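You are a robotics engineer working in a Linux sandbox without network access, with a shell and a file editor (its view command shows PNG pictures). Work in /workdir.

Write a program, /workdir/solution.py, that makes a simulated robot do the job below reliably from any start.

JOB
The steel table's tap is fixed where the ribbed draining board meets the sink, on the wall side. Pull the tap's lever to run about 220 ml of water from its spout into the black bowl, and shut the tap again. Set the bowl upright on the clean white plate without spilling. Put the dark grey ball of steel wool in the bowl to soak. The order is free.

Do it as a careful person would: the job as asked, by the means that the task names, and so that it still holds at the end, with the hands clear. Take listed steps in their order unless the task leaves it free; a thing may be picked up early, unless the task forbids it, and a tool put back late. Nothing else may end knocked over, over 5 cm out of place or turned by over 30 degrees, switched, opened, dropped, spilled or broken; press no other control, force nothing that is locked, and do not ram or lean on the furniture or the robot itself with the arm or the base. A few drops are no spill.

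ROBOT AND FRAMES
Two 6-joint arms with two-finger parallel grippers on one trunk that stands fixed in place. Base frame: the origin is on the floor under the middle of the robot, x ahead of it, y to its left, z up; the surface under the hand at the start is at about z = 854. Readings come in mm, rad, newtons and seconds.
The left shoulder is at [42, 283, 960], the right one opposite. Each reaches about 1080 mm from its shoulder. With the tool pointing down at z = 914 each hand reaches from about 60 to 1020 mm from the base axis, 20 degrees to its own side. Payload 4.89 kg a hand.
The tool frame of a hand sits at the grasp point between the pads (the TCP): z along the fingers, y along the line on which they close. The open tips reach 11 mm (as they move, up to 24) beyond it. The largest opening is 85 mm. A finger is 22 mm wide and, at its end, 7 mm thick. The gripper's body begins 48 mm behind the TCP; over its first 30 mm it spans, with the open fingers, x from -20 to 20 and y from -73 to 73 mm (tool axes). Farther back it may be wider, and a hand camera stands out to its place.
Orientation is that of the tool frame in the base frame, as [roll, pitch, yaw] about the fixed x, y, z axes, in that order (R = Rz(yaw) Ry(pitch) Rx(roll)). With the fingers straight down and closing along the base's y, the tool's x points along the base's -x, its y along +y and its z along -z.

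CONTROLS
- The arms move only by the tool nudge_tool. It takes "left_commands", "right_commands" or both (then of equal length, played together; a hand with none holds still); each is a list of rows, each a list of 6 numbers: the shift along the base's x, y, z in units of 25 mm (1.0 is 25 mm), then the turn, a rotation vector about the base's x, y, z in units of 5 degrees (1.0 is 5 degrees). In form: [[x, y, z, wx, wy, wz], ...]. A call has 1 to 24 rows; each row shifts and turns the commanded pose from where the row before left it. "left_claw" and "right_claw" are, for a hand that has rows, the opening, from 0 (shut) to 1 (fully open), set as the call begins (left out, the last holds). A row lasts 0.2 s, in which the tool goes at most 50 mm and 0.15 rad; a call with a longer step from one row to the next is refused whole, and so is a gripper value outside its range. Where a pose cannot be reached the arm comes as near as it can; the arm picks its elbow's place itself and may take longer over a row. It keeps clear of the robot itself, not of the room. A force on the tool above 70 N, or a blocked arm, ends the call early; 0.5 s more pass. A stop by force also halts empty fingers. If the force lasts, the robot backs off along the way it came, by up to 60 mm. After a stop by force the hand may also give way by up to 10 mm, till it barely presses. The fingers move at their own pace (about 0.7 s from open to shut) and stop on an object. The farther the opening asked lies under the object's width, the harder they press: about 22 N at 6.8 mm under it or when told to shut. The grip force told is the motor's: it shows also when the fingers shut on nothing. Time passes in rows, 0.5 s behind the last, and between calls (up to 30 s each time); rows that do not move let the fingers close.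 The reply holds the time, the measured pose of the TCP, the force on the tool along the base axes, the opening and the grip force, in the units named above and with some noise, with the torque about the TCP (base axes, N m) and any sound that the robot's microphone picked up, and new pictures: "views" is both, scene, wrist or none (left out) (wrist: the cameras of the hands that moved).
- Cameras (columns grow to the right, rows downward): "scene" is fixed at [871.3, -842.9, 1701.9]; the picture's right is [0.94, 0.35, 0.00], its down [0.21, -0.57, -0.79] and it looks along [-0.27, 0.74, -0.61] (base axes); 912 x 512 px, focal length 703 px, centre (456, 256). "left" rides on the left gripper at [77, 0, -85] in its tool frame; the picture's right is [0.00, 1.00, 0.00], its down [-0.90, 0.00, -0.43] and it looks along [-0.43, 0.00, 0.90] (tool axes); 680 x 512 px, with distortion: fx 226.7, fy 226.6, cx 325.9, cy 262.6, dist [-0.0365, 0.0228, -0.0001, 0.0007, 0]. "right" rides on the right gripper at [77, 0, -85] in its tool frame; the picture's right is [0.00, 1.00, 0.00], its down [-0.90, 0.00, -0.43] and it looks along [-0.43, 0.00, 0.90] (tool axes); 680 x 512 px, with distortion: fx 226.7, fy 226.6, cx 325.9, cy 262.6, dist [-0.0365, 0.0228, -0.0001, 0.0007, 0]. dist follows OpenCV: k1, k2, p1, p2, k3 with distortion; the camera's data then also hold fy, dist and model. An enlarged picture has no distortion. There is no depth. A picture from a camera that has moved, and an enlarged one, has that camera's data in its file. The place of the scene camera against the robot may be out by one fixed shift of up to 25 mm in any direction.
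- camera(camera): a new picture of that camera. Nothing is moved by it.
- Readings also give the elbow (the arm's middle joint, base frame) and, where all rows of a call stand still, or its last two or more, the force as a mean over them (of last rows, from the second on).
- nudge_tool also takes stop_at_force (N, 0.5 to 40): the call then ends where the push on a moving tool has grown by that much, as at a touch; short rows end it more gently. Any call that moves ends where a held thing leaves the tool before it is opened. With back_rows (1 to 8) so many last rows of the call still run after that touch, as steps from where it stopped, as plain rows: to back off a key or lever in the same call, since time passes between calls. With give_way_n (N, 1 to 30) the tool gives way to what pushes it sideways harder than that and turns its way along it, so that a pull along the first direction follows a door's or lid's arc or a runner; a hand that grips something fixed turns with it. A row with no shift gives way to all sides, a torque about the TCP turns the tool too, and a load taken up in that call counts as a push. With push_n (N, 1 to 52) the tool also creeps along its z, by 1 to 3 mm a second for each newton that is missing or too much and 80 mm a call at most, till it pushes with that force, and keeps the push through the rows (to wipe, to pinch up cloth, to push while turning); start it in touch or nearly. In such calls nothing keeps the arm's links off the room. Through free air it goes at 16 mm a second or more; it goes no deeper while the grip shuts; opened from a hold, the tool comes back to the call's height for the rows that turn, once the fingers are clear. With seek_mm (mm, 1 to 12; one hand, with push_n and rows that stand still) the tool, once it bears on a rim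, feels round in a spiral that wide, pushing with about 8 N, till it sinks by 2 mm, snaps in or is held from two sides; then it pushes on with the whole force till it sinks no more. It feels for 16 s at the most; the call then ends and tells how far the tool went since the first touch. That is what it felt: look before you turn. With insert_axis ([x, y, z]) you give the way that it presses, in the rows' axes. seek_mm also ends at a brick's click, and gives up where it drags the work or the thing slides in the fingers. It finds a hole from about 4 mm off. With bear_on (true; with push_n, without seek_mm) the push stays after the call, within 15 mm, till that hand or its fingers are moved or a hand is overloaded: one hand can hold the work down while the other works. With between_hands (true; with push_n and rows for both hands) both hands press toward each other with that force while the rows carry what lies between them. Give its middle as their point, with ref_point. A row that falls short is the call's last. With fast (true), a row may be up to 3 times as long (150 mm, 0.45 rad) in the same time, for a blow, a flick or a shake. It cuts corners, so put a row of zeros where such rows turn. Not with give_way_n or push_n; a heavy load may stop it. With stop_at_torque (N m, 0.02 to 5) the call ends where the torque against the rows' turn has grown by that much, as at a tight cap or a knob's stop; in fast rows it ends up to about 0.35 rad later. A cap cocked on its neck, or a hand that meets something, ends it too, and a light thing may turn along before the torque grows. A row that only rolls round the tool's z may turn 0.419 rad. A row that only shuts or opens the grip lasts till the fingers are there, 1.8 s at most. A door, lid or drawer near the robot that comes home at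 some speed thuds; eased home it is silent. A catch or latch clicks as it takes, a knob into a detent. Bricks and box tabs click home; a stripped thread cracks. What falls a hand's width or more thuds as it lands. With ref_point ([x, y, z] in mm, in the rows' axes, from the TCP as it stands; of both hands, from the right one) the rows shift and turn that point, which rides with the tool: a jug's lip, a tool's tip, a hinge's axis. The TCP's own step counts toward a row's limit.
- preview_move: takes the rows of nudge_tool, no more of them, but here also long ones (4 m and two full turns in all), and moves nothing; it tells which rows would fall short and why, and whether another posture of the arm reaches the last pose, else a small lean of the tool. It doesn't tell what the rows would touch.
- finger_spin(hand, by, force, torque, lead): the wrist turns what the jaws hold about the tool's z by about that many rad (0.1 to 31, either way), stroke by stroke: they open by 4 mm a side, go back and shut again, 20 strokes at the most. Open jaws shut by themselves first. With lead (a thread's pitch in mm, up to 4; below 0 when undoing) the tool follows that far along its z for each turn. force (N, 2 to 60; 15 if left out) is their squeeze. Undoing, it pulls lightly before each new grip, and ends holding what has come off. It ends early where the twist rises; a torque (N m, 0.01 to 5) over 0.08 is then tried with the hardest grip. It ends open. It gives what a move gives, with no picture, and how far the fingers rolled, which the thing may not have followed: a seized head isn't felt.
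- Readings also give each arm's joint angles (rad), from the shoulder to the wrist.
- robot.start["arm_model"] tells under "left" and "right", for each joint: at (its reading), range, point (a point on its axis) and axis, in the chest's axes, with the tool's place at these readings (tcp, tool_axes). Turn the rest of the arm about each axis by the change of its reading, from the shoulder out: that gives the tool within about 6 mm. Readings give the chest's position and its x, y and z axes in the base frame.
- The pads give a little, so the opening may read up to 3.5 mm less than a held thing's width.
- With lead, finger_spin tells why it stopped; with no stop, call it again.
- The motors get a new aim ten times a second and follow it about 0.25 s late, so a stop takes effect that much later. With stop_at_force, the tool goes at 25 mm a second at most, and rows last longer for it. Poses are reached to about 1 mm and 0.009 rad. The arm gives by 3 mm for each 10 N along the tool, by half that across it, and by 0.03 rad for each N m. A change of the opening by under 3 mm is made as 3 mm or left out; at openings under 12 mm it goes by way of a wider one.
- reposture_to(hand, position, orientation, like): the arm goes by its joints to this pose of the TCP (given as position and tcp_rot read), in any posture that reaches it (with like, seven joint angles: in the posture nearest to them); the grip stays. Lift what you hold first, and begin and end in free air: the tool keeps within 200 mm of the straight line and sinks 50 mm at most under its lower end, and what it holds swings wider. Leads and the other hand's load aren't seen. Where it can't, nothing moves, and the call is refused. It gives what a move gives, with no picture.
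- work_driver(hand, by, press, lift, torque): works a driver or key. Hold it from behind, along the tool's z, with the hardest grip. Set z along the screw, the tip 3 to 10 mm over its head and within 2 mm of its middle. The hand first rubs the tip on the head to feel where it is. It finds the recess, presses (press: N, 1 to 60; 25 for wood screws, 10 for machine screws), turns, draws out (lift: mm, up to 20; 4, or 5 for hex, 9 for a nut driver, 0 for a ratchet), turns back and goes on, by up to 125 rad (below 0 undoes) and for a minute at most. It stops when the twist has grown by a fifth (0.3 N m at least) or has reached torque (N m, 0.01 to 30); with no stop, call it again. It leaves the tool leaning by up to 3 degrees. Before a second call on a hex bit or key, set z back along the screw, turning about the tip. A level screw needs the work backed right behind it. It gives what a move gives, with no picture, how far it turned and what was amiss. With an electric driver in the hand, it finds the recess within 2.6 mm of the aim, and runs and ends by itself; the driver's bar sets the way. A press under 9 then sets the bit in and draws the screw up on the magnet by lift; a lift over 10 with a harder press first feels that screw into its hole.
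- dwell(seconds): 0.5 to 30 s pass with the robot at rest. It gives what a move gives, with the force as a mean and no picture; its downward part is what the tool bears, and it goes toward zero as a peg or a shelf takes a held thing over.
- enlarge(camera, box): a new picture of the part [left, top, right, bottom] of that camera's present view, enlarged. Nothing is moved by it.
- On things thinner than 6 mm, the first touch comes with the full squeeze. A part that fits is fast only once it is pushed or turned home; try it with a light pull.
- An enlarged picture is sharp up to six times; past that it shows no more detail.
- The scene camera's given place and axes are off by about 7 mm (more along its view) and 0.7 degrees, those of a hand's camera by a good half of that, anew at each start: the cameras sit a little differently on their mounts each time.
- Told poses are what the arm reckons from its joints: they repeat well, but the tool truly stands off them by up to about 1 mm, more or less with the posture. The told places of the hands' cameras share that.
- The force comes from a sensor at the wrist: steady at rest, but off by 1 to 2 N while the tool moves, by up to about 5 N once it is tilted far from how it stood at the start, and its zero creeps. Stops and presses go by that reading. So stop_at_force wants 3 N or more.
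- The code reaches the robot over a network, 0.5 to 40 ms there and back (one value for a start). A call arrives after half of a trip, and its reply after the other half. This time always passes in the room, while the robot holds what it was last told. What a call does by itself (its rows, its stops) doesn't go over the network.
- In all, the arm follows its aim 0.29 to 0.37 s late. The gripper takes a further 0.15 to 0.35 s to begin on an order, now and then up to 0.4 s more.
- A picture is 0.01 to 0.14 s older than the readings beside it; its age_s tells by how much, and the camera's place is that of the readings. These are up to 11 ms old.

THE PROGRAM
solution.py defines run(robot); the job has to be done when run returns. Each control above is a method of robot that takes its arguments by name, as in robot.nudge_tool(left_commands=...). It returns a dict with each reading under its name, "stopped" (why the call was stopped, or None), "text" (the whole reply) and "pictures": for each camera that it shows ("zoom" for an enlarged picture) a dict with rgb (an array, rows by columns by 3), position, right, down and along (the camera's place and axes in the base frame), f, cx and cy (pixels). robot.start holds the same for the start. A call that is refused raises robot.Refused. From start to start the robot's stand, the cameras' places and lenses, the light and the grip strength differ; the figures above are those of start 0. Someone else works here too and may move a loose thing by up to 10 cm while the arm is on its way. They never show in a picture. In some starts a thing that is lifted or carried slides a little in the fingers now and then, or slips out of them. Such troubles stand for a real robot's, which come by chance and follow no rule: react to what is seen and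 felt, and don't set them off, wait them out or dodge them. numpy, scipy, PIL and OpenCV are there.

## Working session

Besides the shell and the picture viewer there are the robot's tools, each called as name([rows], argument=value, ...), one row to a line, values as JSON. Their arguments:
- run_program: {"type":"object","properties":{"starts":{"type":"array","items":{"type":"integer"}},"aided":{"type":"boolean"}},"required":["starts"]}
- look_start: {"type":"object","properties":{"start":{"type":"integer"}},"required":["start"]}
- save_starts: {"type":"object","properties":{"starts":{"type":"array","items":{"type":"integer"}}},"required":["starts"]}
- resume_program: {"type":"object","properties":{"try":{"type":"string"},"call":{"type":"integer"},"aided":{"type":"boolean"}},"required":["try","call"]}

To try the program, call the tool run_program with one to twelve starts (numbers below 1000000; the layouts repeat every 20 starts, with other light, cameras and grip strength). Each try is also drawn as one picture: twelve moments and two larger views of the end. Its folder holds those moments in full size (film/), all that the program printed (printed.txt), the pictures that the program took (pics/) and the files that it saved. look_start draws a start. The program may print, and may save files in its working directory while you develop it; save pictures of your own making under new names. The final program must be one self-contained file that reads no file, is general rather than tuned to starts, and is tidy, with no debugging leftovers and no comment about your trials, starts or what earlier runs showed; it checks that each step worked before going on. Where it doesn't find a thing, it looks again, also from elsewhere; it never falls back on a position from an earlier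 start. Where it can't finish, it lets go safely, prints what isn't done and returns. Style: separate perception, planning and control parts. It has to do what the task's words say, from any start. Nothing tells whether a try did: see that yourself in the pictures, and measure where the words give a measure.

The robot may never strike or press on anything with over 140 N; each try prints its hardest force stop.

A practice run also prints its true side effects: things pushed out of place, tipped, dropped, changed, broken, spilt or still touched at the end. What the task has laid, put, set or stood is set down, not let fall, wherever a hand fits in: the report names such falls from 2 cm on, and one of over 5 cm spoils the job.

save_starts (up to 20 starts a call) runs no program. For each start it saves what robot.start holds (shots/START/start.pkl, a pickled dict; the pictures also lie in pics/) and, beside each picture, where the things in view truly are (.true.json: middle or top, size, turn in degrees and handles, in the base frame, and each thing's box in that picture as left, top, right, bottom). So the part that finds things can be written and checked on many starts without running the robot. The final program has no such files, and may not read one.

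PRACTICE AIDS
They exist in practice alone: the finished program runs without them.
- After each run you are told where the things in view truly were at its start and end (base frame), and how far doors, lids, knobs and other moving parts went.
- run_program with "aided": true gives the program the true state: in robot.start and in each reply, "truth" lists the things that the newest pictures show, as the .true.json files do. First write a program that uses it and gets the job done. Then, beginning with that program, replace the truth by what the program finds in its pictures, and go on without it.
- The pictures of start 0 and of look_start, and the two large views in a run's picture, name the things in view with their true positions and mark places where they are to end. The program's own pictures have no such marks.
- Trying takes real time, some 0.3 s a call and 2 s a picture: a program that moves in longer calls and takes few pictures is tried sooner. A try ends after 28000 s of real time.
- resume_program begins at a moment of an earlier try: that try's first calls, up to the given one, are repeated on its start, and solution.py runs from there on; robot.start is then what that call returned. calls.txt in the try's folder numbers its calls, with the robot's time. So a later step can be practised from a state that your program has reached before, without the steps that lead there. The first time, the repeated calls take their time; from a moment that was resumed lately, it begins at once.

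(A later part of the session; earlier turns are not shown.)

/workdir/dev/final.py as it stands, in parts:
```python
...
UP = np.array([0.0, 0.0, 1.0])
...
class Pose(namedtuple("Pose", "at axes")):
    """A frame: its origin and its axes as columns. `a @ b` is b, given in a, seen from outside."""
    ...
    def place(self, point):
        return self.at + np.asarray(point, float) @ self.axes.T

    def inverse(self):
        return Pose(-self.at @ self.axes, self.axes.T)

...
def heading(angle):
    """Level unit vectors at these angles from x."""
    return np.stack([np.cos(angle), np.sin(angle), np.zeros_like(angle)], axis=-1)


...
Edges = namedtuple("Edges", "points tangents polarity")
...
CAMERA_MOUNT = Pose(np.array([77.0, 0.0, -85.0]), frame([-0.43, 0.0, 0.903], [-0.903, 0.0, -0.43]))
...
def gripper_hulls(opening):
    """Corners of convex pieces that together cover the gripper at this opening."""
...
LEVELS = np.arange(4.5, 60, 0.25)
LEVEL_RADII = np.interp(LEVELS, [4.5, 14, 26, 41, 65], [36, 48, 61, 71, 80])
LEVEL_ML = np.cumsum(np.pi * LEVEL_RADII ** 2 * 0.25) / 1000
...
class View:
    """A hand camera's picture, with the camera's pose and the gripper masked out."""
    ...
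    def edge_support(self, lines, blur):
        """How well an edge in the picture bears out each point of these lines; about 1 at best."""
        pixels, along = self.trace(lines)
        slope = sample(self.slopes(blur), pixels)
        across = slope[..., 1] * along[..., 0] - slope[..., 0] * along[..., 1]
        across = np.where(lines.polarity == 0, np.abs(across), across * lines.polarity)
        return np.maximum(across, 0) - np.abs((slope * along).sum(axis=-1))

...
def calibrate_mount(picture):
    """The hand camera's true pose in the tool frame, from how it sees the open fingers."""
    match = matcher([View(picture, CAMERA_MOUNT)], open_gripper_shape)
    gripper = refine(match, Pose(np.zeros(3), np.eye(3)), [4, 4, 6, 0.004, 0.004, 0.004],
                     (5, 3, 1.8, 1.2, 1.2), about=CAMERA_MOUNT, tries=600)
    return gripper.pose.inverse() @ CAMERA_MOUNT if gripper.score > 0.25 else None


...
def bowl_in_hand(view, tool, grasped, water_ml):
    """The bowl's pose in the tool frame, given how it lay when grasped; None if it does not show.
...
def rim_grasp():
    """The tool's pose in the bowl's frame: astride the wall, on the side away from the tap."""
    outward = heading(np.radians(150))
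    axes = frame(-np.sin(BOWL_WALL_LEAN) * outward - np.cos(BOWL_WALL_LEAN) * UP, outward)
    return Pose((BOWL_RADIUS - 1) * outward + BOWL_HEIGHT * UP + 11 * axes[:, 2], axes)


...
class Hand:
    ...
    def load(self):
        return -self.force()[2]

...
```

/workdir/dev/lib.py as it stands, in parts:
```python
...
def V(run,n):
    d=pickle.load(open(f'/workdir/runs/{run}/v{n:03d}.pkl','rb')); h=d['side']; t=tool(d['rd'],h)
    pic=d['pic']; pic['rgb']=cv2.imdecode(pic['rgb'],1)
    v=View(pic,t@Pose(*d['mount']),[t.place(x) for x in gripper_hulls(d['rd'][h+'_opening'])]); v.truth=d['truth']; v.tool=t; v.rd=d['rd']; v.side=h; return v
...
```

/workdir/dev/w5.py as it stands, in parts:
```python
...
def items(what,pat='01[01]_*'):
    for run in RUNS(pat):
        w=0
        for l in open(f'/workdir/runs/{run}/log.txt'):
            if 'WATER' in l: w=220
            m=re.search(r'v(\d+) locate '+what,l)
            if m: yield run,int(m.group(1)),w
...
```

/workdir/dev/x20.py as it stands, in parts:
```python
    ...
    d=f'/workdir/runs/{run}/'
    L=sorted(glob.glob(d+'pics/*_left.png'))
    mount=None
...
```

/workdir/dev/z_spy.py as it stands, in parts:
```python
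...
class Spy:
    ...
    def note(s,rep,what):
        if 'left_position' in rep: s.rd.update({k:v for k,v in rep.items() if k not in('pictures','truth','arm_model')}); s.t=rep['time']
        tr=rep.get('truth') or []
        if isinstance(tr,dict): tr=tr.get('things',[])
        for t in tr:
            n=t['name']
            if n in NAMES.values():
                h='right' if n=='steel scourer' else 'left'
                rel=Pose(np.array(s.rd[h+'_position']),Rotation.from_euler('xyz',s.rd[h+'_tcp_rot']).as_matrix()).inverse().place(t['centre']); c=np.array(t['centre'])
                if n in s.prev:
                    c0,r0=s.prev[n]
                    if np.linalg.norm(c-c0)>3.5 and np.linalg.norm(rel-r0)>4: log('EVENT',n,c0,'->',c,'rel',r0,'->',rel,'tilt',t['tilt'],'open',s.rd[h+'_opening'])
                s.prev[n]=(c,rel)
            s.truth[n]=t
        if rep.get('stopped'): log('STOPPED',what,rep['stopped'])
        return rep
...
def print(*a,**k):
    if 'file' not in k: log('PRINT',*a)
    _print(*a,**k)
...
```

View /workdir/dev/out/x3.png

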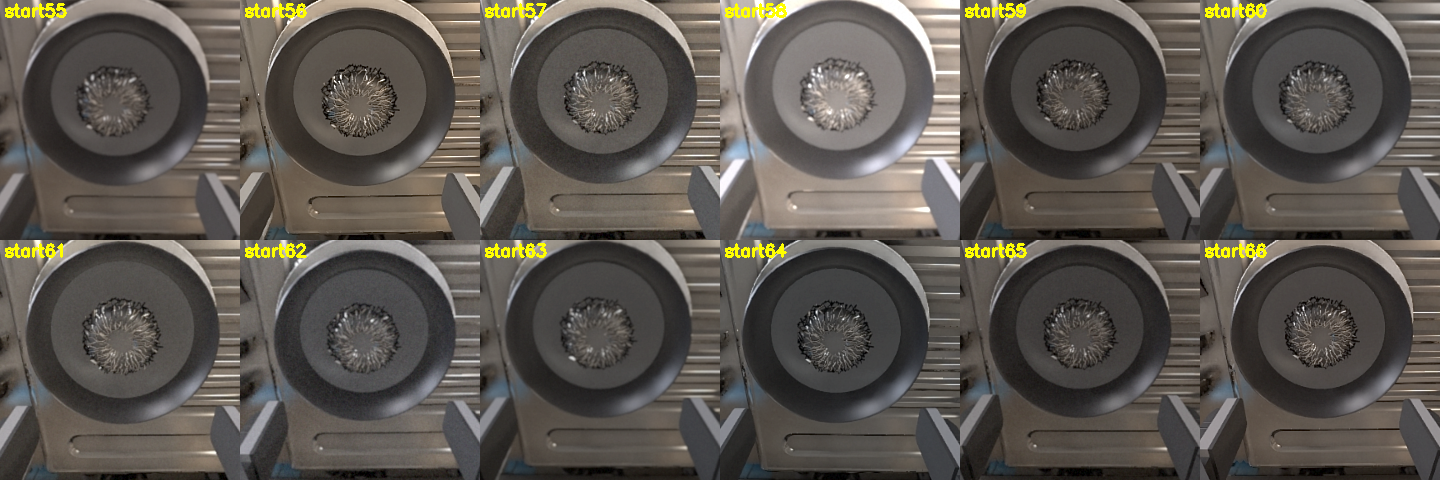

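```bash
cd /workdir/dev; ls ../runs/024_start61; cat build.sh; cat z_spy.py; cat > x21.py <<'E'
from lib import *
import json
from PIL import Image
def pic(path):
    j=json.load(open(path[:-4]+'.json')); j['rgb']=np.array(Image.open(path).convert('RGB'))
    cam=Pose(np.array(j['position']),Rotation.from_matrix(np.column_stack([j['right'],j['down'],j['along']])).as_matrix())
    return j,cam
run=sys.argv[1]
d=f'/workdir/runs/{run}/'
L=sorted(glob.glob(d+'pics/*_left.png'))
mount=None
for p in L[:3]:
    j,cam=pic(p); mount=calibrate_mount(j) or mount
held=None
for p in L[14:36]:
    j,cam=pic(p); t=cam@CAMERA_MOUNT.inverse()
    v=View(j,t@mount,[t.place(x) for x in gripper_hulls(2.8)])
    if held is None: held=bowl_in_hand(v,t,rim_grasp().inverse(),0)
    bowl=t@held
    sight = bowl.at - v.camera.at
    outward = heading(np.arctan2(sight[1], sight[0]) + np.linspace(-1.6, 1.6, 60))
    shores = bowl.place(LEVELS[:, None] * UP)[:, None] + LEVEL_RADII[:, None, None] * outward
    scores = v.edge_support(Edges(shores, np.cross(UP, outward), -1), 1.8).mean(axis=1)
    print(p[-12:],LEVEL_ML[np.argmax(scores)].round(),scores.max().round(2),t.at.round(1))
E
python3 x21.py 024_start61
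```

```text
calls.txt
film
film.png
pics
printed.txt
solution.py
#!/bin/bash
cd /workdir/dev
cat a_head.py b_shapes.py c_vision.py d_plan.py e_ctrl.py f_job.py > final.py
if [ "$1" = final ]; then cp final.py ../solution.py; else cat final.py ${1:-z_spy.py} > ../solution.py; fi
python3 -m py_compile ../solution.py && rm -rf ../__pycache__ && wc -l final.py


# ---- development wrapper
import pickle, os
np.set_printoptions(precision=1,suppress=True,linewidth=170)
NAMES={'bowl':'plastic bowl','plate':'side plate','steel wool':'steel scourer'}
LOG=open('log.txt','w')
def log(*a): print('%6.1f'%SPY.t,*a,file=LOG,flush=True)
class Spy:
    def __init__(s,r):
        s.r=r; s.start=r.start; s.Refused=r.Refused; s.truth={}; s.prev={}; s.rd={}; s.t=0; s.n=0; s.calls=0; s.note(r.start,'start')
    def note(s,rep,what):
        if 'left_position' in rep: s.rd.update({k:v for k,v in rep.items() if k not in('pictures','truth','arm_model')}); s.t=rep['time']
        tr=rep.get('truth') or []
        if isinstance(tr,dict): tr=tr.get('things',[])
        for t in tr:
            n=t['name']
            if n in NAMES.values():
                h='right' if n=='steel scourer' else 'left'
                rel=Pose(np.array(s.rd[h+'_position']),Rotation.from_euler('xyz',s.rd[h+'_tcp_rot']).as_matrix()).inverse().place(t['centre']); c=np.array(t['centre'])
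                if n in s.prev:
                    c0,r0=s.prev[n]
                    if np.linalg.norm(c-c0)>3.5 and np.linalg.norm(rel-r0)>4: log('EVENT',n,c0,'->',c,'rel',r0,'->',rel,'tilt',t['tilt'],'open',s.rd[h+'_opening'])
                s.prev[n]=(c,rel)
            s.truth[n]=t
        if rep.get('stopped'): log('STOPPED',what,rep['stopped'])
        return rep
    def __getattr__(s,name):
        def f(**k):
            s.calls+=1; rep=s.note(getattr(s.r,name)(**k),name)
            if name=='camera':
                s.n+=1; h=k['camera']; pic=dict(rep['pictures'][h]); pic['rgb']=cv2.imencode('.png',pic['rgb'])[1]
                pickle.dump(dict(pic=pic,side=h,rd=dict(s.rd),truth=dict(s.truth),mount=[tuple(JOB.left.mount),tuple(JOB.right.mount)][h=='right']),open('v%03d.pkl'%s.n,'wb'))
            return rep
        return f
def foot(n):
    t=SPY.truth.get(n); return None if t is None else np.array(t['centre'])-UP*t['size'][2]/2
LAST=[]
def wrap(name,after):
    g=globals(); f=g[name]
    def w(*a,**k):
        LAST.clear(); r=f(*a,**k); after(r,*a,**k); return r
    g[name]=w
_refine=refine
def refine(*a,**k):
    r=_refine(*a,**k); LAST.append(r); return r
def scores(): 
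    b=max(LAST,key=lambda s:s.score); return '%.2f/%.2f'%(b.score,max([s.score for s in LAST if np.linalg.norm(s.pose.at-b.pose.at)>40]+[0]))
def _loc(r,views,thing,near,reach):
    f=foot(NAMES[thing.name]); log('v%03d'%SPY.n,'locate',thing.name,r,scores(),'' if f is None or r is None else 'err %s'%(r-f))
wrap('locate',_loc)
def _tap(r,views,*a):
    t=SPY.truth.get('spray spout'); e=''
    if t and r: e='err %s'%(r.at-(np.array(t['pivot'])-[802,134,940]+[759.7,139.1,854]))
    log('v%03d'%SPY.n,'tap',None if r is None else (r.at,round(float(np.degrees(r.axes[1,0])),1)),scores(),'last %.2f'%LAST[-1].score,e)
wrap('locate_tap',_tap); wrap('refine_tap',_tap)
def _held(r,view,tool,g,w):
    t=SPY.truth.get('plastic bowl')
    if r is None: log('v%03d'%SPY.n,'held None',scores()); return
    b=tool@r; log('v%03d'%SPY.n,'held',b.at,'depth %.1f tilt %.1f'%(grip_depth(r),np.degrees(np.arccos(b.axes[2,2]))),scores(),'open',SPY.rd['left_opening'],'' if t is None else 'err %s tilt %s'%(b.place(UP*32.5)-t['centre'],t['tilt']))
wrap('bowl_in_hand',_held)
wrap('water_seen',lambda r,*a: log('v%03d'%SPY.n,'water seen',r and round(r)))
wrap('calibrate_mount',lambda r,*a: log('mount',r and r.at,scores()))
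def wrapm(cls,name,after):
    f=getattr(cls,name)
    def w(s,*a,**k):
        r=f(s,*a,**k); after(s,r,*a,**k); return r
    setattr(cls,name,w)
wrapm(Hand,'force',lambda s,r,*a,**k: log(s.side,'force',np.round(r,2).tolist(),'z',s.pose.at[2]))
wrapm(Hand,'grip',lambda s,r,*a,**k: log(s.side,'grip',a,'->',s.opening,s.read('grasp_force'),'F',s.read('force'),s.pose.at))
wrapm(Job,'run_water',lambda s,r: (log('WATER',round(s.water),'flow',s.flow),print('water',round(s.water),'flow',s.flow and round(s.flow,1))))
wrapm(Job,'turn_lever',lambda s,r,a: log('lever',round(np.degrees(a),1),s.right.read('force'),s.right.read('wrist_torque'),[t.get('now') for n,t in SPY.truth.items() if 'lever' in n]))
wrapm(Job,'carry_wool',lambda s,r,a: log('wool carried',s.right.pose.at,s.right.opening,s.right.read('grasp_force')))
wrapm(Job,'inspect',lambda s,r: log('INSPECT',s.undone(),'calls',SPY.calls))
_print=print
def print(*a,**k):
    if 'file' not in k: log('PRINT',*a)
    _print(*a,**k)
_init=Job.__init__
def _i(s,r):
    global JOB
    JOB=s; _init(s,r)
Job.__init__=_i
_run=run
def run(robot):
    global SPY
    SPY=Spy.__new__(Spy); SPY.t=0; SPY.__init__(robot); _run(SPY)
051_left.png 259.0 0.13 [732.8 174.8 933.8]
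064_left.png 27.0 0.56 [732.5 175.  933.9]
067_left.png 44.0 0.48 [732.6 175.  933.8]
069_left.png 58.0 0.46 [732.6 175.  933.8]
071_left.png 74.0 0.38 [732.6 175.  933.7]
073_left.png 95.0 0.32 [732.6 175.  933.7]
075_left.png 114.0 0.3 [732.8 175.1 933.7]
078_left.png 126.0 0.29 [732.8 175.1 933.6]
080_left.png 148.0 0.28 [732.9 175.  933.6]
082_left.png 173.0 0.36 [732.8 175.1 933.5]
084_left.png 185.0 0.35 [732.8 175.1 933.5]
086_left.png 201.0 0.4 [732.9 175.1 933.4]
096_left.png 226.0 0.48 [732.6 174.8 933.5]
097_left.png 226.0 0.48 [732.6 174.8 933.5]
101_left.png 239.0 0.42 [732.6 175.1 933.4]
104_left.png 253.0 0.44 [732.5 175.  933.3]
106_left.png 270.0 0.47 [732.6 175.  933.3]
115_left.png 291.0 0.43 [732.6 174.9 933.3]
116_left.png 291.0 0.43 [732.6 174.9 933.3]
128_left.png 284.0 0.41 [668.7 175.2 937.1]
131_left.png 280.0 0.47 [605.1 174.3 935.9]
133_left.png 291.0 0.5 [605.7 174.2 950.5]
```

```bash
cd /workdir/dev; cp ../solution.py final_v2_backup.py; ./build.sh
```

```text
1044 final.py
```

run_program(starts=[61], aided=true)

```text
start 61: the program ran to its end; ended at 202 s after 167 calls; force stops 0; side effects: none; picture: runs/025_start61/film.png
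truly, at the start (base frame, mm): plastic bowl middle [710.0, -100.0, 887.0], turned -90.0 degrees; side plate middle [840.0, -240.0, 864.0], turned -90.0 degrees; steel scourer middle [620.0, -290.0, 871.0], turned -90.0 degrees; spray button middle [784.0, 137.0, 1018.0], slid to -0.0 (shut 0.0, open 3.0); spray spout middle [871.0, 69.0, 1171.0], turned to -0.0 degrees (shut 0.0, open 75.0); paint flake middle [629.0, -212.0, 856.0], turned -69.0 degrees; plastic scraper middle [714.0, -422.0, 864.0], turned -74.0 degrees; paint flake middle [631.0, -118.0, 853.0], turned -94.0 degrees; paint flake middle [692.0, -216.0, 861.0], turned -16.0 degrees; small ladle middle [763.0, -455.0, 883.0], turned -72.0 degrees; tap lever middle [905.0, -14.0, 949.0], turned to -0.0 degrees (shut 0.0, open 24.0)
truly, at the end (base frame, mm): plastic bowl middle [837.0, -242.0, 893.0], turned -87.0 degrees; side plate middle [840.0, -240.0, 864.0], turned -90.0 degrees; steel scourer middle [834.0, -242.0, 901.0], turned -91.0 degrees; small ladle middle [763.0, -455.0, 883.0], turned -72.0 degrees; plastic scraper middle [714.0, -422.0, 864.0], turned -74.0 degrees; spray button middle [784.0, 137.0, 1018.0], slid to -0.0 (shut 0.0, open 3.0); large ladle middle [824.0, -477.0, 891.0], turned -72.0 degrees; spray head middle [1030.0, -435.0, 1013.0], turned -90.0 degrees; spray trigger middle [1030.0, -455.0, 1121.0], turned to -0.0 degrees (shut 0.0, open 20.0); spray bottle middle [1030.0, -424.0, 983.0], turned -90.0 degrees; spray spout middle [871.0, 69.0, 1171.0], turned to -0.0 degrees (shut 0.0, open 75.0); paint flake middle [692.0, -216.0, 861.0], turned -16.0 degrees; paint flake middle [629.0, -212.0, 856.0], turned -69.0 degrees; paint flake middle [631.0, -118.0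, 853.0], turned -94.0 degrees; tap lever middle [905.0, -14.0, 949.0], turned to -0.0 degrees (shut 0.0, open 24.0)
truly, parts that move: spray button slides from 0 (shut) to 3 (open) mm: -0 at the start, -0 to -0 on the way, -0 at the end; spray spout turns from 0 (shut) to 75 (open) degrees: -0 at the start, -0 to -0 on the way, -0 at the end; tap lever turns from 0 (shut) to 24 (open) degrees: -0 at the start, -0 to 6.6 on the way, -0 at the end; spray trigger turns from 0 (shut) to 20 (open) degrees: -0 at the start, -0 to -0 on the way, -0 at the end
water 226 flow 16.6
The bowl holds about 226 ml.
Done.
```

```bash
cd /workdir; grep -n -E "force|water seen|lever|WATER" runs/025_start61/log.txt | head -50 | cut -c1-140; sed -n 44,56p runs/024_start61/calls.txt
cat > solution.py <<'E'
def run(robot):
    s=robot.start
    print({k:v for k,v in s.items() if k in ('time','left_mean force','left_force','left_position','left_wrist_torque','left_joint angles')})
    for _ in range(3):
        s=robot.dwell(seconds=0.5); print(s['time'],s['left_mean force'],s['left_wrist_torque'],s['left_position'])
E
```

```text
24:  68.0 right force [-0.41, 0.57, 0.17] z 964.0
26:  71.4 right force [-0.54, -0.13, 0.07] z 964.0
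27:  72.4 left force [0.39, -0.1, -0.73] z 934.6
28:  73.3 lever 7.0 [-2.0, -0.9, -1.5] [0.08, -0.06, 0.26] [6.2]
29:  74.3 left force [0.4, -0.11, -0.91] z 934.5
30:  74.3 v022 water seen 27
31:  75.4 left force [0.41, -0.12, -1.07] z 934.5
32:  75.4 v023 water seen 41
33:  76.5 left force [0.43, -0.14, -1.25] z 934.4
34:  76.5 v024 water seen 58
35:  77.5 left force [0.4, -0.14, -1.41] z 934.4
36:  77.5 v025 water seen 74
37:  78.5 left force [0.39, -0.14, -1.58] z 934.3
38:  78.5 v026 water seen 95
39:  79.6 left force [0.39, -0.15, -1.75] z 934.2
40:  79.6 v027 water seen 114
41:  80.6 left force [0.41, -0.14, -1.9] z 934.2
42:  80.6 v028 water seen 121
43:  81.7 left force [0.42, -0.15, -2.06] z 933.9
44:  81.7 v029 water seen 148
45:  82.7 left force [0.4, -0.16, -2.25] z 933.9
46:  82.7 v030 water seen 165
47:  83.8 left force [0.39, -0.15, -2.43] z 933.8
48:  83.8 v031 water seen 176
49:  84.8 left force [0.39, -0.17, -2.6] z 933.8
50:  84.8 v032 water seen 201
51:  86.5 lever -1.8 [-0.5, 0.9, 3.6] [-0.21, 0.11, 0.22] [-0.0]
52:  87.5 left force [0.37, -0.46, -2.88] z 933.8
53:  88.5 left force [0.34, -0.46, -2.89] z 933.8
54:  89.5 left force [0.36, -0.45, -2.89] z 933.8
55:  90.5 left force [0.36, -0.44, -2.91] z 933.8
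56:  91.5 left force [0.36, -0.43, -2.89] z 933.8
57:  92.5 left force [0.34, -0.44, -2.85] z 933.8
58:  92.5 v033 water seen 226
60:  92.5 WATER 226 flow 16.56716769077748
63: 101.3 left force [0.96, -1.07, -3.58] z 933.8
64: 102.3 left force [0.99, -1.08, -3.57] z 933.7
65: 103.3 left force [0.95, -1.06, -3.58] z 933.7
66: 104.3 left force [0.97, -1.07, -3.57] z 933.7
67: 105.3 left force [0.96, -1.09, -3.56] z 933.7
80: 126.8 left force [0.25, -0.68, -2.36] z 930.3
81: 128.6 left force [0.48, -0.33, -2.04] z 928.1
82: 130.3 left force [0.9, -0.33, -2.3] z 925.9
83: 132.1 left force [0.44, -0.37, -2.5] z 923.6
84: 133.9 left force [0.43, -0.04, -2.83] z 922.2
85: 135.7 left force [0.44, -0.52, -2.94] z 920.0
86: 137.5 left force [0.66, -0.67, -3.15] z 917.7
87: 139.3 left force [0.08, 0.0, -2.74] z 916.5
88: 141.1 left force [0.02, -0.35, 0.18] z 915.3
89: 142.8 left force [0.13, 0.75, 3.06] z 915.0
44 61.2 s camera
45 63.9 s nudge_tool
46 66.6 s nudge_tool
47 67.6 s dwell
48 70.0 s nudge_tool
49 71.0 s dwell
50 72.0 s dwell
51 73.0 s nudge_tool
52 74.0 s dwell
53 74.0 s camera
54 75.0 s dwell
55 75.0 s camera
56 76.0 s dwell
```

resume_program(try="024_start61", call=50)

```text
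start 61: the program ran to its end; ended at 75 s after 3 calls; force stops 0; side effects: tap lever is still touched; black bowl is still touched; picture: runs/026_start61/film.png
truly, at the start (base frame, mm): plastic bowl middle [710.0, -100.0, 887.0], turned -90.0 degrees; side plate middle [840.0, -240.0, 864.0], turned -90.0 degrees; steel scourer middle [620.0, -290.0, 871.0], turned -90.0 degrees; spray button middle [784.0, 137.0, 1018.0], slid to -0.0 (shut 0.0, open 3.0); spray spout middle [871.0, 69.0, 1171.0], turned to -0.0 degrees (shut 0.0, open 75.0); paint flake middle [629.0, -212.0, 856.0], turned -69.0 degrees; plastic scraper middle [714.0, -422.0, 864.0], turned -74.0 degrees; paint flake middle [631.0, -118.0, 853.0], turned -94.0 degrees; paint flake middle [692.0, -216.0, 861.0], turned -16.0 degrees; small ladle middle [763.0, -455.0, 883.0], turned -72.0 degrees; tap lever middle [905.0, -14.0, 949.0], turned to -0.0 degrees (shut 0.0, open 24.0)
truly, at the end (base frame, mm): plastic bowl middle [800.0, 139.0, 911.0], turned -89.0 degrees; side plate middle [840.0, -240.0, 864.0], turned -90.0 degrees; steel scourer middle [620.0, -290.0, 871.0], turned -90.0 degrees; tap lever middle [905.0, -14.0, 949.0], turned to 0.0 degrees (shut 0.0, open 24.0); spray button middle [784.0, 137.0, 1018.0], slid to -0.0 (shut 0.0, open 3.0); paint flake middle [940.0, -33.0, 852.0], turned -58.0 degrees; spray spout middle [871.0, 69.0, 1171.0], turned to -0.0 degrees (shut 0.0, open 75.0); paint flake middle [692.0, -216.0, 861.0], turned -16.0 degrees; paint flake middle [629.0, -212.0, 856.0], turned -69.0 degrees; small ladle middle [763.0, -455.0, 883.0], turned -72.0 degrees; large ladle middle [824.0, -477.0, 891.0], turned -72.0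 degrees; spray bottle middle [1030.0, -424.0, 983.0], turned -90.0 degrees; plastic scraper middle [714.0, -422.0, 864.0], turned -74.0 degrees
truly, parts that move: spray button slides from 0 (shut) to 3 (open) mm: -0 at the start, -0 to -0 on the way, -0 at the end; spray spout turns from 0 (shut) to 75 (open) degrees: -0 at the start, -0 to -0 on the way, -0 at the end; tap lever turns from 0 (shut) to 24 (open) degrees: -0 at the start, -0 to -0 on the way, 0 at the end; spray trigger turns from 0 (shut) to 20 (open) degrees: -0 at the start, -0 to -0 on the way, -0 at the end
{'time': 72.0, 'left_position': [732.0, 174.6, 933.6], 'left_force': [0.3, -0.8, -0.9], 'left_mean force': [0.24, -0.52, -1.05], 'left_wrist_torque': [0.12, 0.11, 0.05], 'left_joint angles': [0.106, 0.468, 0.0, 1.684, 2.499, 1.414, 1.175]}
73.0 [0.23, -0.51, -1.07] [0.08, 0.09, 0.04] [732.0, 174.6, 933.6]
74.0 [0.23, -0.52, -1.1] [0.08, 0.11, 0.04] [732.0, 174.6, 933.6]
75.0 [0.25, -0.54, -1.09] [0.09, 0.07, 0.04] [732.0, 174.6, 933.6]
```

resume_program(try="024_start61", call=72)

```text
start 61: the program ran to its end; ended at 87 s after 3 calls; force stops 0; side effects: tap lever is still touched; black bowl is still touched; picture: runs/027_start61/film.png
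truly, at the start (base frame, mm): plastic bowl middle [710.0, -100.0, 887.0], turned -90.0 degrees; side plate middle [840.0, -240.0, 864.0], turned -90.0 degrees; steel scourer middle [620.0, -290.0, 871.0], turned -90.0 degrees; spray button middle [784.0, 137.0, 1018.0], slid to -0.0 (shut 0.0, open 3.0); spray spout middle [871.0, 69.0, 1171.0], turned to -0.0 degrees (shut 0.0, open 75.0); paint flake middle [629.0, -212.0, 856.0], turned -69.0 degrees; plastic scraper middle [714.0, -422.0, 864.0], turned -74.0 degrees; paint flake middle [631.0, -118.0, 853.0], turned -94.0 degrees; paint flake middle [692.0, -216.0, 861.0], turned -16.0 degrees; small ladle middle [763.0, -455.0, 883.0], turned -72.0 degrees; tap lever middle [905.0, -14.0, 949.0], turned to -0.0 degrees (shut 0.0, open 24.0)
truly, at the end (base frame, mm): plastic bowl middle [800.0, 139.0, 909.0], turned -89.0 degrees; side plate middle [840.0, -240.0, 864.0], turned -90.0 degrees; steel scourer middle [620.0, -290.0, 871.0], turned -90.0 degrees; tap lever middle [906.0, -14.0, 951.0], turned to 7.0 degrees (shut 0.0, open 24.0); spray button middle [784.0, 137.0, 1018.0], slid to -0.0 (shut 0.0, open 3.0); paint flake middle [940.0, -33.0, 852.0], turned -58.0 degrees; spray spout middle [871.0, 69.0, 1171.0], turned to -0.0 degrees (shut 0.0, open 75.0); paint flake middle [692.0, -216.0, 861.0], turned -16.0 degrees; paint flake middle [631.0, -118.0, 853.0], turned -94.0 degrees; paint flake middle [629.0, -212.0, 856.0], turned -69.0 degrees; small ladle middle [763.0, -455.0, 883.0], turned -72.0 degrees; spray bottle middle [1030.0, -424.0, 983.0], turned -90.0 degrees; large ladle middle [824.0, -477.0, 891.0], turned -72.0 degrees; plastic scraper middle [714.0, -422.0, 864.0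], turned -74.0 degrees; spray head middle [1030.0, -435.0, 1013.0], turned -90.0 degrees
truly, parts that move: spray button slides from 0 (shut) to 3 (open) mm: -0 at the start, -0 to -0 on the way, -0 at the end; spray spout turns from 0 (shut) to 75 (open) degrees: -0 at the start, -0 to -0 on the way, -0 at the end; tap lever turns from 0 (shut) to 24 (open) degrees: -0 at the start, -0 to 7 on the way, 7 at the end
{'time': 84.3, 'left_position': [732.0, 174.7, 933.0], 'left_force': [0.3, -0.5, -2.9], 'left_mean force': [0.23, -0.58, -2.97], 'left_wrist_torque': [0.15, 0.24, 0.04], 'left_joint angles': [0.108, 0.468, 0.0, 1.681, 2.492, 1.415, 1.175]}
85.3 [0.23, -0.57, -3.15] [0.16, 0.24, 0.04] [732.0, 174.7, 933.0]
86.3 [0.2, -0.54, -3.35] [0.18, 0.25, 0.05] [732.0, 174.7, 932.9]
87.3 [0.22, -0.58, -3.54] [0.17, 0.27, 0.03] [732.0, 174.7, 932.9]
```

resume_program(try="024_start61", call=80)

```text
start 61: the program ran to its end; ended at 95 s after 3 calls; force stops 0; side effects: tap lever is still touched; black bowl is still touched; picture: runs/028_start61/film.png
truly, at the start (base frame, mm): plastic bowl middle [710.0, -100.0, 887.0], turned -90.0 degrees; side plate middle [840.0, -240.0, 864.0], turned -90.0 degrees; steel scourer middle [620.0, -290.0, 871.0], turned -90.0 degrees; spray button middle [784.0, 137.0, 1018.0], slid to -0.0 (shut 0.0, open 3.0); spray spout middle [871.0, 69.0, 1171.0], turned to -0.0 degrees (shut 0.0, open 75.0); paint flake middle [629.0, -212.0, 856.0], turned -69.0 degrees; plastic scraper middle [714.0, -422.0, 864.0], turned -74.0 degrees; paint flake middle [631.0, -118.0, 853.0], turned -94.0 degrees; paint flake middle [692.0, -216.0, 861.0], turned -16.0 degrees; small ladle middle [763.0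, -455.0, 883.0], turned -72.0 degrees; tap lever middle [905.0, -14.0, 949.0], turned to -0.0 degrees (shut 0.0, open 24.0)
truly, at the end (base frame, mm): plastic bowl middle [799.0, 139.0, 910.0], turned -89.0 degrees; side plate middle [840.0, -240.0, 864.0], turned -90.0 degrees; steel scourer middle [620.0, -290.0, 871.0], turned -90.0 degrees; tap lever middle [905.0, -14.0, 949.0], turned to -0.0 degrees (shut 0.0, open 24.0); spray button middle [784.0, 137.0, 1018.0], slid to -0.0 (shut 0.0, open 3.0); paint flake middle [940.0, -33.0, 852.0], turned -58.0 degrees; spray spout middle [871.0, 69.0, 1171.0], turned to -0.0 degrees (shut 0.0, open 75.0); paint flake middle [692.0, -216.0, 861.0], turned -16.0 degrees; paint flake middle [629.0, -212.0, 856.0], turned -69.0 degrees; small ladle middle [763.0, -455.0, 883.0], turned -72.0 degrees; large ladle middle [824.0, -477.0, 891.0], turned -72.0 degrees; spray bottle middle [1030.0, -424.0, 983.0], turned -90.0 degrees; plastic scraper middle [714.0, -422.0, 864.0], turned -74.0 degrees
truly, parts that move: spray button slides from 0 (shut) to 3 (open) mm: -0 at the start, -0 to -0 on the way, -0 at the end; spray spout turns from 0 (shut) to 75 (open) degrees: -0 at the start, -0 to -0 on the way, -0 at the end; tap lever turns from 0 (shut) to 24 (open) degrees: -0 at the start, -0 to 6.9 on the way, -0 at the end
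{'time': 91.7, 'left_position': [731.7, 174.3, 933.2], 'left_force': [0.5, -1.0, -2.6], 'left_mean force': [0.48, -1.14, -2.69], 'left_wrist_torque': [0.24, 0.31, 0.06], 'left_joint angles': [0.108, 0.468, 0.0, 1.682, 2.492, 1.415, 1.176]}
92.7 [0.46, -1.15, -2.68] [0.25, 0.27, 0.07] [731.7, 174.3, 933.1]
93.7 [0.48, -1.15, -2.7] [0.26, 0.27, 0.07] [731.7, 174.3, 933.2]
94.7 [0.48, -1.12, -2.71] [0.24, 0.27, 0.06] [731.7, 174.3, 933.2]
```

```bash
cd /workdir/dev; cp final_v2_backup.py ../solution.py; grep -n -E "flow|theil|GAUGE_SECONDS|OPENING_LEAD|SHUTTING_LAG" *.py | grep -v -E "^(final|x[0-9])" ; cat y_fault.py; cat y_starts.py; ls ../runs/*/log.txt | wc -l; for f in ../runs/*/log.txt; do echo $f $(grep -c "water seen" $f); done | awk '$2>5' | tr '\n' ' '
```

```text
a_head.py:15:from scipy.stats import theilslopes
c_vision.py:237:def flow_shown(times, amounts):
c_vision.py:239:    return float(theilslopes(amounts, times)[0])
c_vision.py:242:def amount_at(now, times, amounts, flow):
c_vision.py:243:    """The ml that these readings of the amount lead up to at this flow."""
c_vision.py:244:    return float(np.median(np.array(amounts) + flow * (now - np.array(times))))
e2.py:41:    b.pic('left','flow')
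f_job.py:9:OPENING_LEAD, SHUTTING_LAG = 0.35, 0.75  # seconds of flow in the calls that open and shut the tap
f_job.py:10:GAUGE_SECONDS = 1.2  # the time that one reading of the amount takes
f_job.py:28:        self.lever_angle, self.flow, self.tap_used = np.radians(7), None, False
f_job.py:280:        if self.flow < LEAST_FLOW:
f_job.py:281:            self.lever_angle, self.flow = self.lever_angle + np.radians(3), None
f_job.py:293:        """Follow the filling until it is time to shut the tap or the flow proves too weak."""
f_job.py:294:        times, amounts = [self.readings["time"] - OPENING_LEAD], [self.water]
f_job.py:295:        while self.flow is None or self.flow >= LEAST_FLOW:
f_job.py:296:            if self.flow is not None:
f_job.py:297:                self.water = amount_at(self.readings["time"], times, amounts, self.flow)
f_job.py:298:                wait = (WANTED_ML - self.water) / self.flow - SHUTTING_LAG
f_job.py:299:                if wait < GAUGE_SECONDS:
f_job.py:305:                self.flow = flow_shown(times, amounts)
y_all.py:71:wrapm(Job,'run_water',lambda s,r: (log('WATER',round(s.water),'flow',s.flow),print('water',round(s.water),'flow',s.flow and round(s.flow,1))))
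z_spy.py:71:wrapm(Job,'run_water',lambda s,r: (log('WATER',round(s.water),'flow',s.flow),print('water',round(s.water),'flow',s.flow and round(s.flow,1))))

def once(cls,name,when,act,before=True):
    f=getattr(cls,name); st=dict(n=0,done=False)
    def w(s,*a,**k):
        st['n']+=1
        if not st['done'] and when(s,st['n'],*a):
            st['done']=True; log('PRINT INJECT',name); r=act(s,f,*a,**k)
            if r!='go': return r
        return f(s,*a,**k)
    setattr(cls,name,w)
def drop_bowl(s,f,*a,**k):
    s.left.grip(30); s.left.grip(0); return 'go'
def drop_wool_at(dist):
    def act(s,f,place):
        p=s.right.pose; d=unit(p.at-place); s.right.move(Pose(place+d*dist,p.axes),speed=110); s.right.grip(80); s.right.grip(46); return 'go'
    once(Job,'carry_wool',lambda s,n,p:n==2,act)
def A(): once(Job,'check_bowl_hold',lambda s,n:n==4,drop_bowl)
def B(): drop_wool_at(118)
def C(): drop_wool_at(88)
def H(): drop_wool_at(10)
def D():
    global LEAST_GRIP_DEPTH
    LEAST_GRIP_DEPTH=50
    def off(s,f): s.bowl=s.bowl+[-40,-50,0]; return 'go'
    once(Job,'take_bowl',lambda s,n:n==1,off)
    def off2(s,f): s.plate=s.plate+[-50,-60,0]; return 'go'
    once(Job,'bring_over_plate',lambda s,n:n==1,off2)
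def E():
    def weak(s,f): s.lever_angle=np.radians(2); return 'go'
    once(Job,'run_water',lambda s,n:n==1,weak)
    def short(s,f,m):
        global WANTED_ML
        WANTED_ML=180; f(s,m); WANTED_ML=220
    once(Job,'wait_for_water',lambda s,n,m:n==2,short)
def F():
    def bad(s,f,m):
        time.sleep(3); raise Failure('injected')
    once(Job,'wait_for_water',lambda s,n,m:n==1,bad)
    def bad2(s,f,p): raise Failure('injected 2')
    once(Job,'set_wool_down',lambda s,n,p:n==1,bad2)
def G(): once(Job,'bring_over_plate',lambda s,n:n==1,lambda s,f:(drop_bowl(s,f),s.check_bowl_hold()))
def skip_rough(k):
    g=globals(); f=g['locate_tap']; st=[0]
    def w(views):
        st[0]+=1; r=f(views)
        return None if st[0]<=k else r
    g['locate_tap']=w
def I(): skip_rough(1)
def J(): skip_rough(2)
def K():
    g=globals(); f=g['refine_tap']; st=[0]
    def w(*a):
        st[0]+=1; r=f(*a)
        return None if st[0]<=1 else r
    g['refine_tap']=w
def Lb():
    global water_seen
    water_seen=lambda *a: None
def M():
    def bad(s,f,m): raise Failure('injected')
    once(Job,'gauge',lambda s,n,m:n==7,bad)
def nudge_wool(dx,dy):
    def act(s,f,place):
        p=s.right.pose; s.right.move(p.shifted([0,0,35]),speed=110); s.right.move(p.shifted([dx,dy,35]),speed=110); s.right.grip(80); s.right.grip(46); return 'go'
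    once(Job,'carry_wool',lambda s,n,p:n==1,act)
def N1(): nudge_wool(0,14)
def N2(): nudge_wool(14,20)
def N3(): nudge_wool(70,16)
def N4(): nudge_wool(40,-60)
def later(k):
    def act(s,f):
        for _ in range(k): next(s.wool_attempts)
        return 'go'
    once(Job,'bring_wool_to_bowl',lambda s,n:n==1,act)
def P2(): later(2)
def P3(): later(3)
_run2=run
def run(robot):
    i=min(STARTS,key=lambda i:np.linalg.norm(np.subtract(STARTS[i],robot.start['left_position'])))
    if np.linalg.norm(np.subtract(STARTS[i],robot.start['left_position']))<1 and i in PLAN: globals()[PLAN[i]](); _print('scenario',PLAN[i])
    _run2(robot)
PLAN={0:'N1',1:'N2',2:'N3',3:'N4',9:'P2',10:'P3',8:'B'}
STARTS={0: [513.3, 225.4, 1224.6], 1: [457.6, 125.8, 1188.3], 2: [384.9, 50.4, 1203.7], 3: [540.4, 148.9, 1153.6], 4: [461.3, 111.1, 1213.2], 5: [456.8, 127.3, 1193.7], 6: [513.7, 224.2, 1151.0], 7: [374.9, 99.7, 1238.5], 8: [519.2, 317.1, 1144.6], 9: [465.9, 91.4, 1193.1], 10: [547.4, 123.8, 1143.9], 11: [382.7, 65.8, 1210.9], 12: [533.9, 171.2, 1145.2], 13: [458.8, 121.8, 1187.8], 14: [565.6, 227.4, 1181.0], 15: [457.2, 124.8, 1218.9], 16: [530.6, 181.9, 1142.5], 17: [528.0, 188.6, 1190.7], 18: [495.8, 261.8, 1217.3], 19: [466.8, 82.3, 1153.7]}
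63
../runs/010_start8/log.txt 12 ../runs/011_start1/log.txt 11 ../runs/011_start11/log.txt 13 ../runs/011_start12/log.txt 11 ../runs/011_start4/log.txt 11 ../runs/011_start5/log.txt 12 ../runs/011_start7/log.txt 12 ../runs/011_start9/log.txt 12 ../runs/012_start10/log.txt 10 ../runs/012_start12/log.txt 10 ../runs/012_start13/log.txt 11 ../runs/012_start14/log.txt 12 ../runs/012_start15/log.txt 11 ../runs/012_start16/log.txt 12 ../runs/012_start17/log.txt 13 ../runs/012_start18/log.txt 10 ../runs/012_start19/log.txt 10 ../runs/012_start2/log.txt 12 ../runs/012_start3/log.txt 11 ../runs/012_start6/log.txt 12 ../runs/014_start0/log.txt 13 ../runs/014_start1/log.txt 10 ../runs/014_start13/log.txt 12 ../runs/014_start14/log.txt 12 ../runs/014_start18/log.txt 12 ../runs/014_start2/log.txt 11 ../runs/014_start3/log.txt 13 ../runs/014_start6/log.txt 25 ../runs/015_start0/log.txt 11 ../runs/015_start10/log.txt 12 ../runs/015_start13/log.txt 10 ../runs/015_start7/log.txt 12 ../runs/015_start8/log.txt 12 ../runs/017_start25/log.txt 10 ../runs/017_start29/log.txt 12 ../runs/019_start10/log.txt 12 ../runs/019_start13/log.txt 13 ../runs/019_start6/log.txt 29 ../runs/020_start13/log.txt 9 ../runs/020_start32/log.txt 12 ../runs/020_start33/log.txt 11 ../runs/020_start34/log.txt 13 ../runs/020_start35/log.txt 11 ../runs/020_start36/log.txt 11 ../runs/020_start37/log.txt 13 ../runs/020_start38/log.txt 12 ../runs/020_start39/log.txt 11 ../runs/020_start40/log.txt 12 ../runs/020_start41/log.txt 13 ../runs/020_start42/log.txt 10 ../runs/021_start0/log.txt 11 ../runs/021_start1/log.txt 11 ../runs/021_start2/log.txt 12 ../runs/021_start3/log.txt 12 ../runs/022_start0/log.txt 11 ../runs/022_start1/log.txt 11 ../runs/022_start10/log.txt 11 ../runs/022_start2/log.txt 12 ../runs/022_start3/log.txt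 12 ../runs/022_start9/log.txt 12 ../runs/025_start61/log.txt 12 
```

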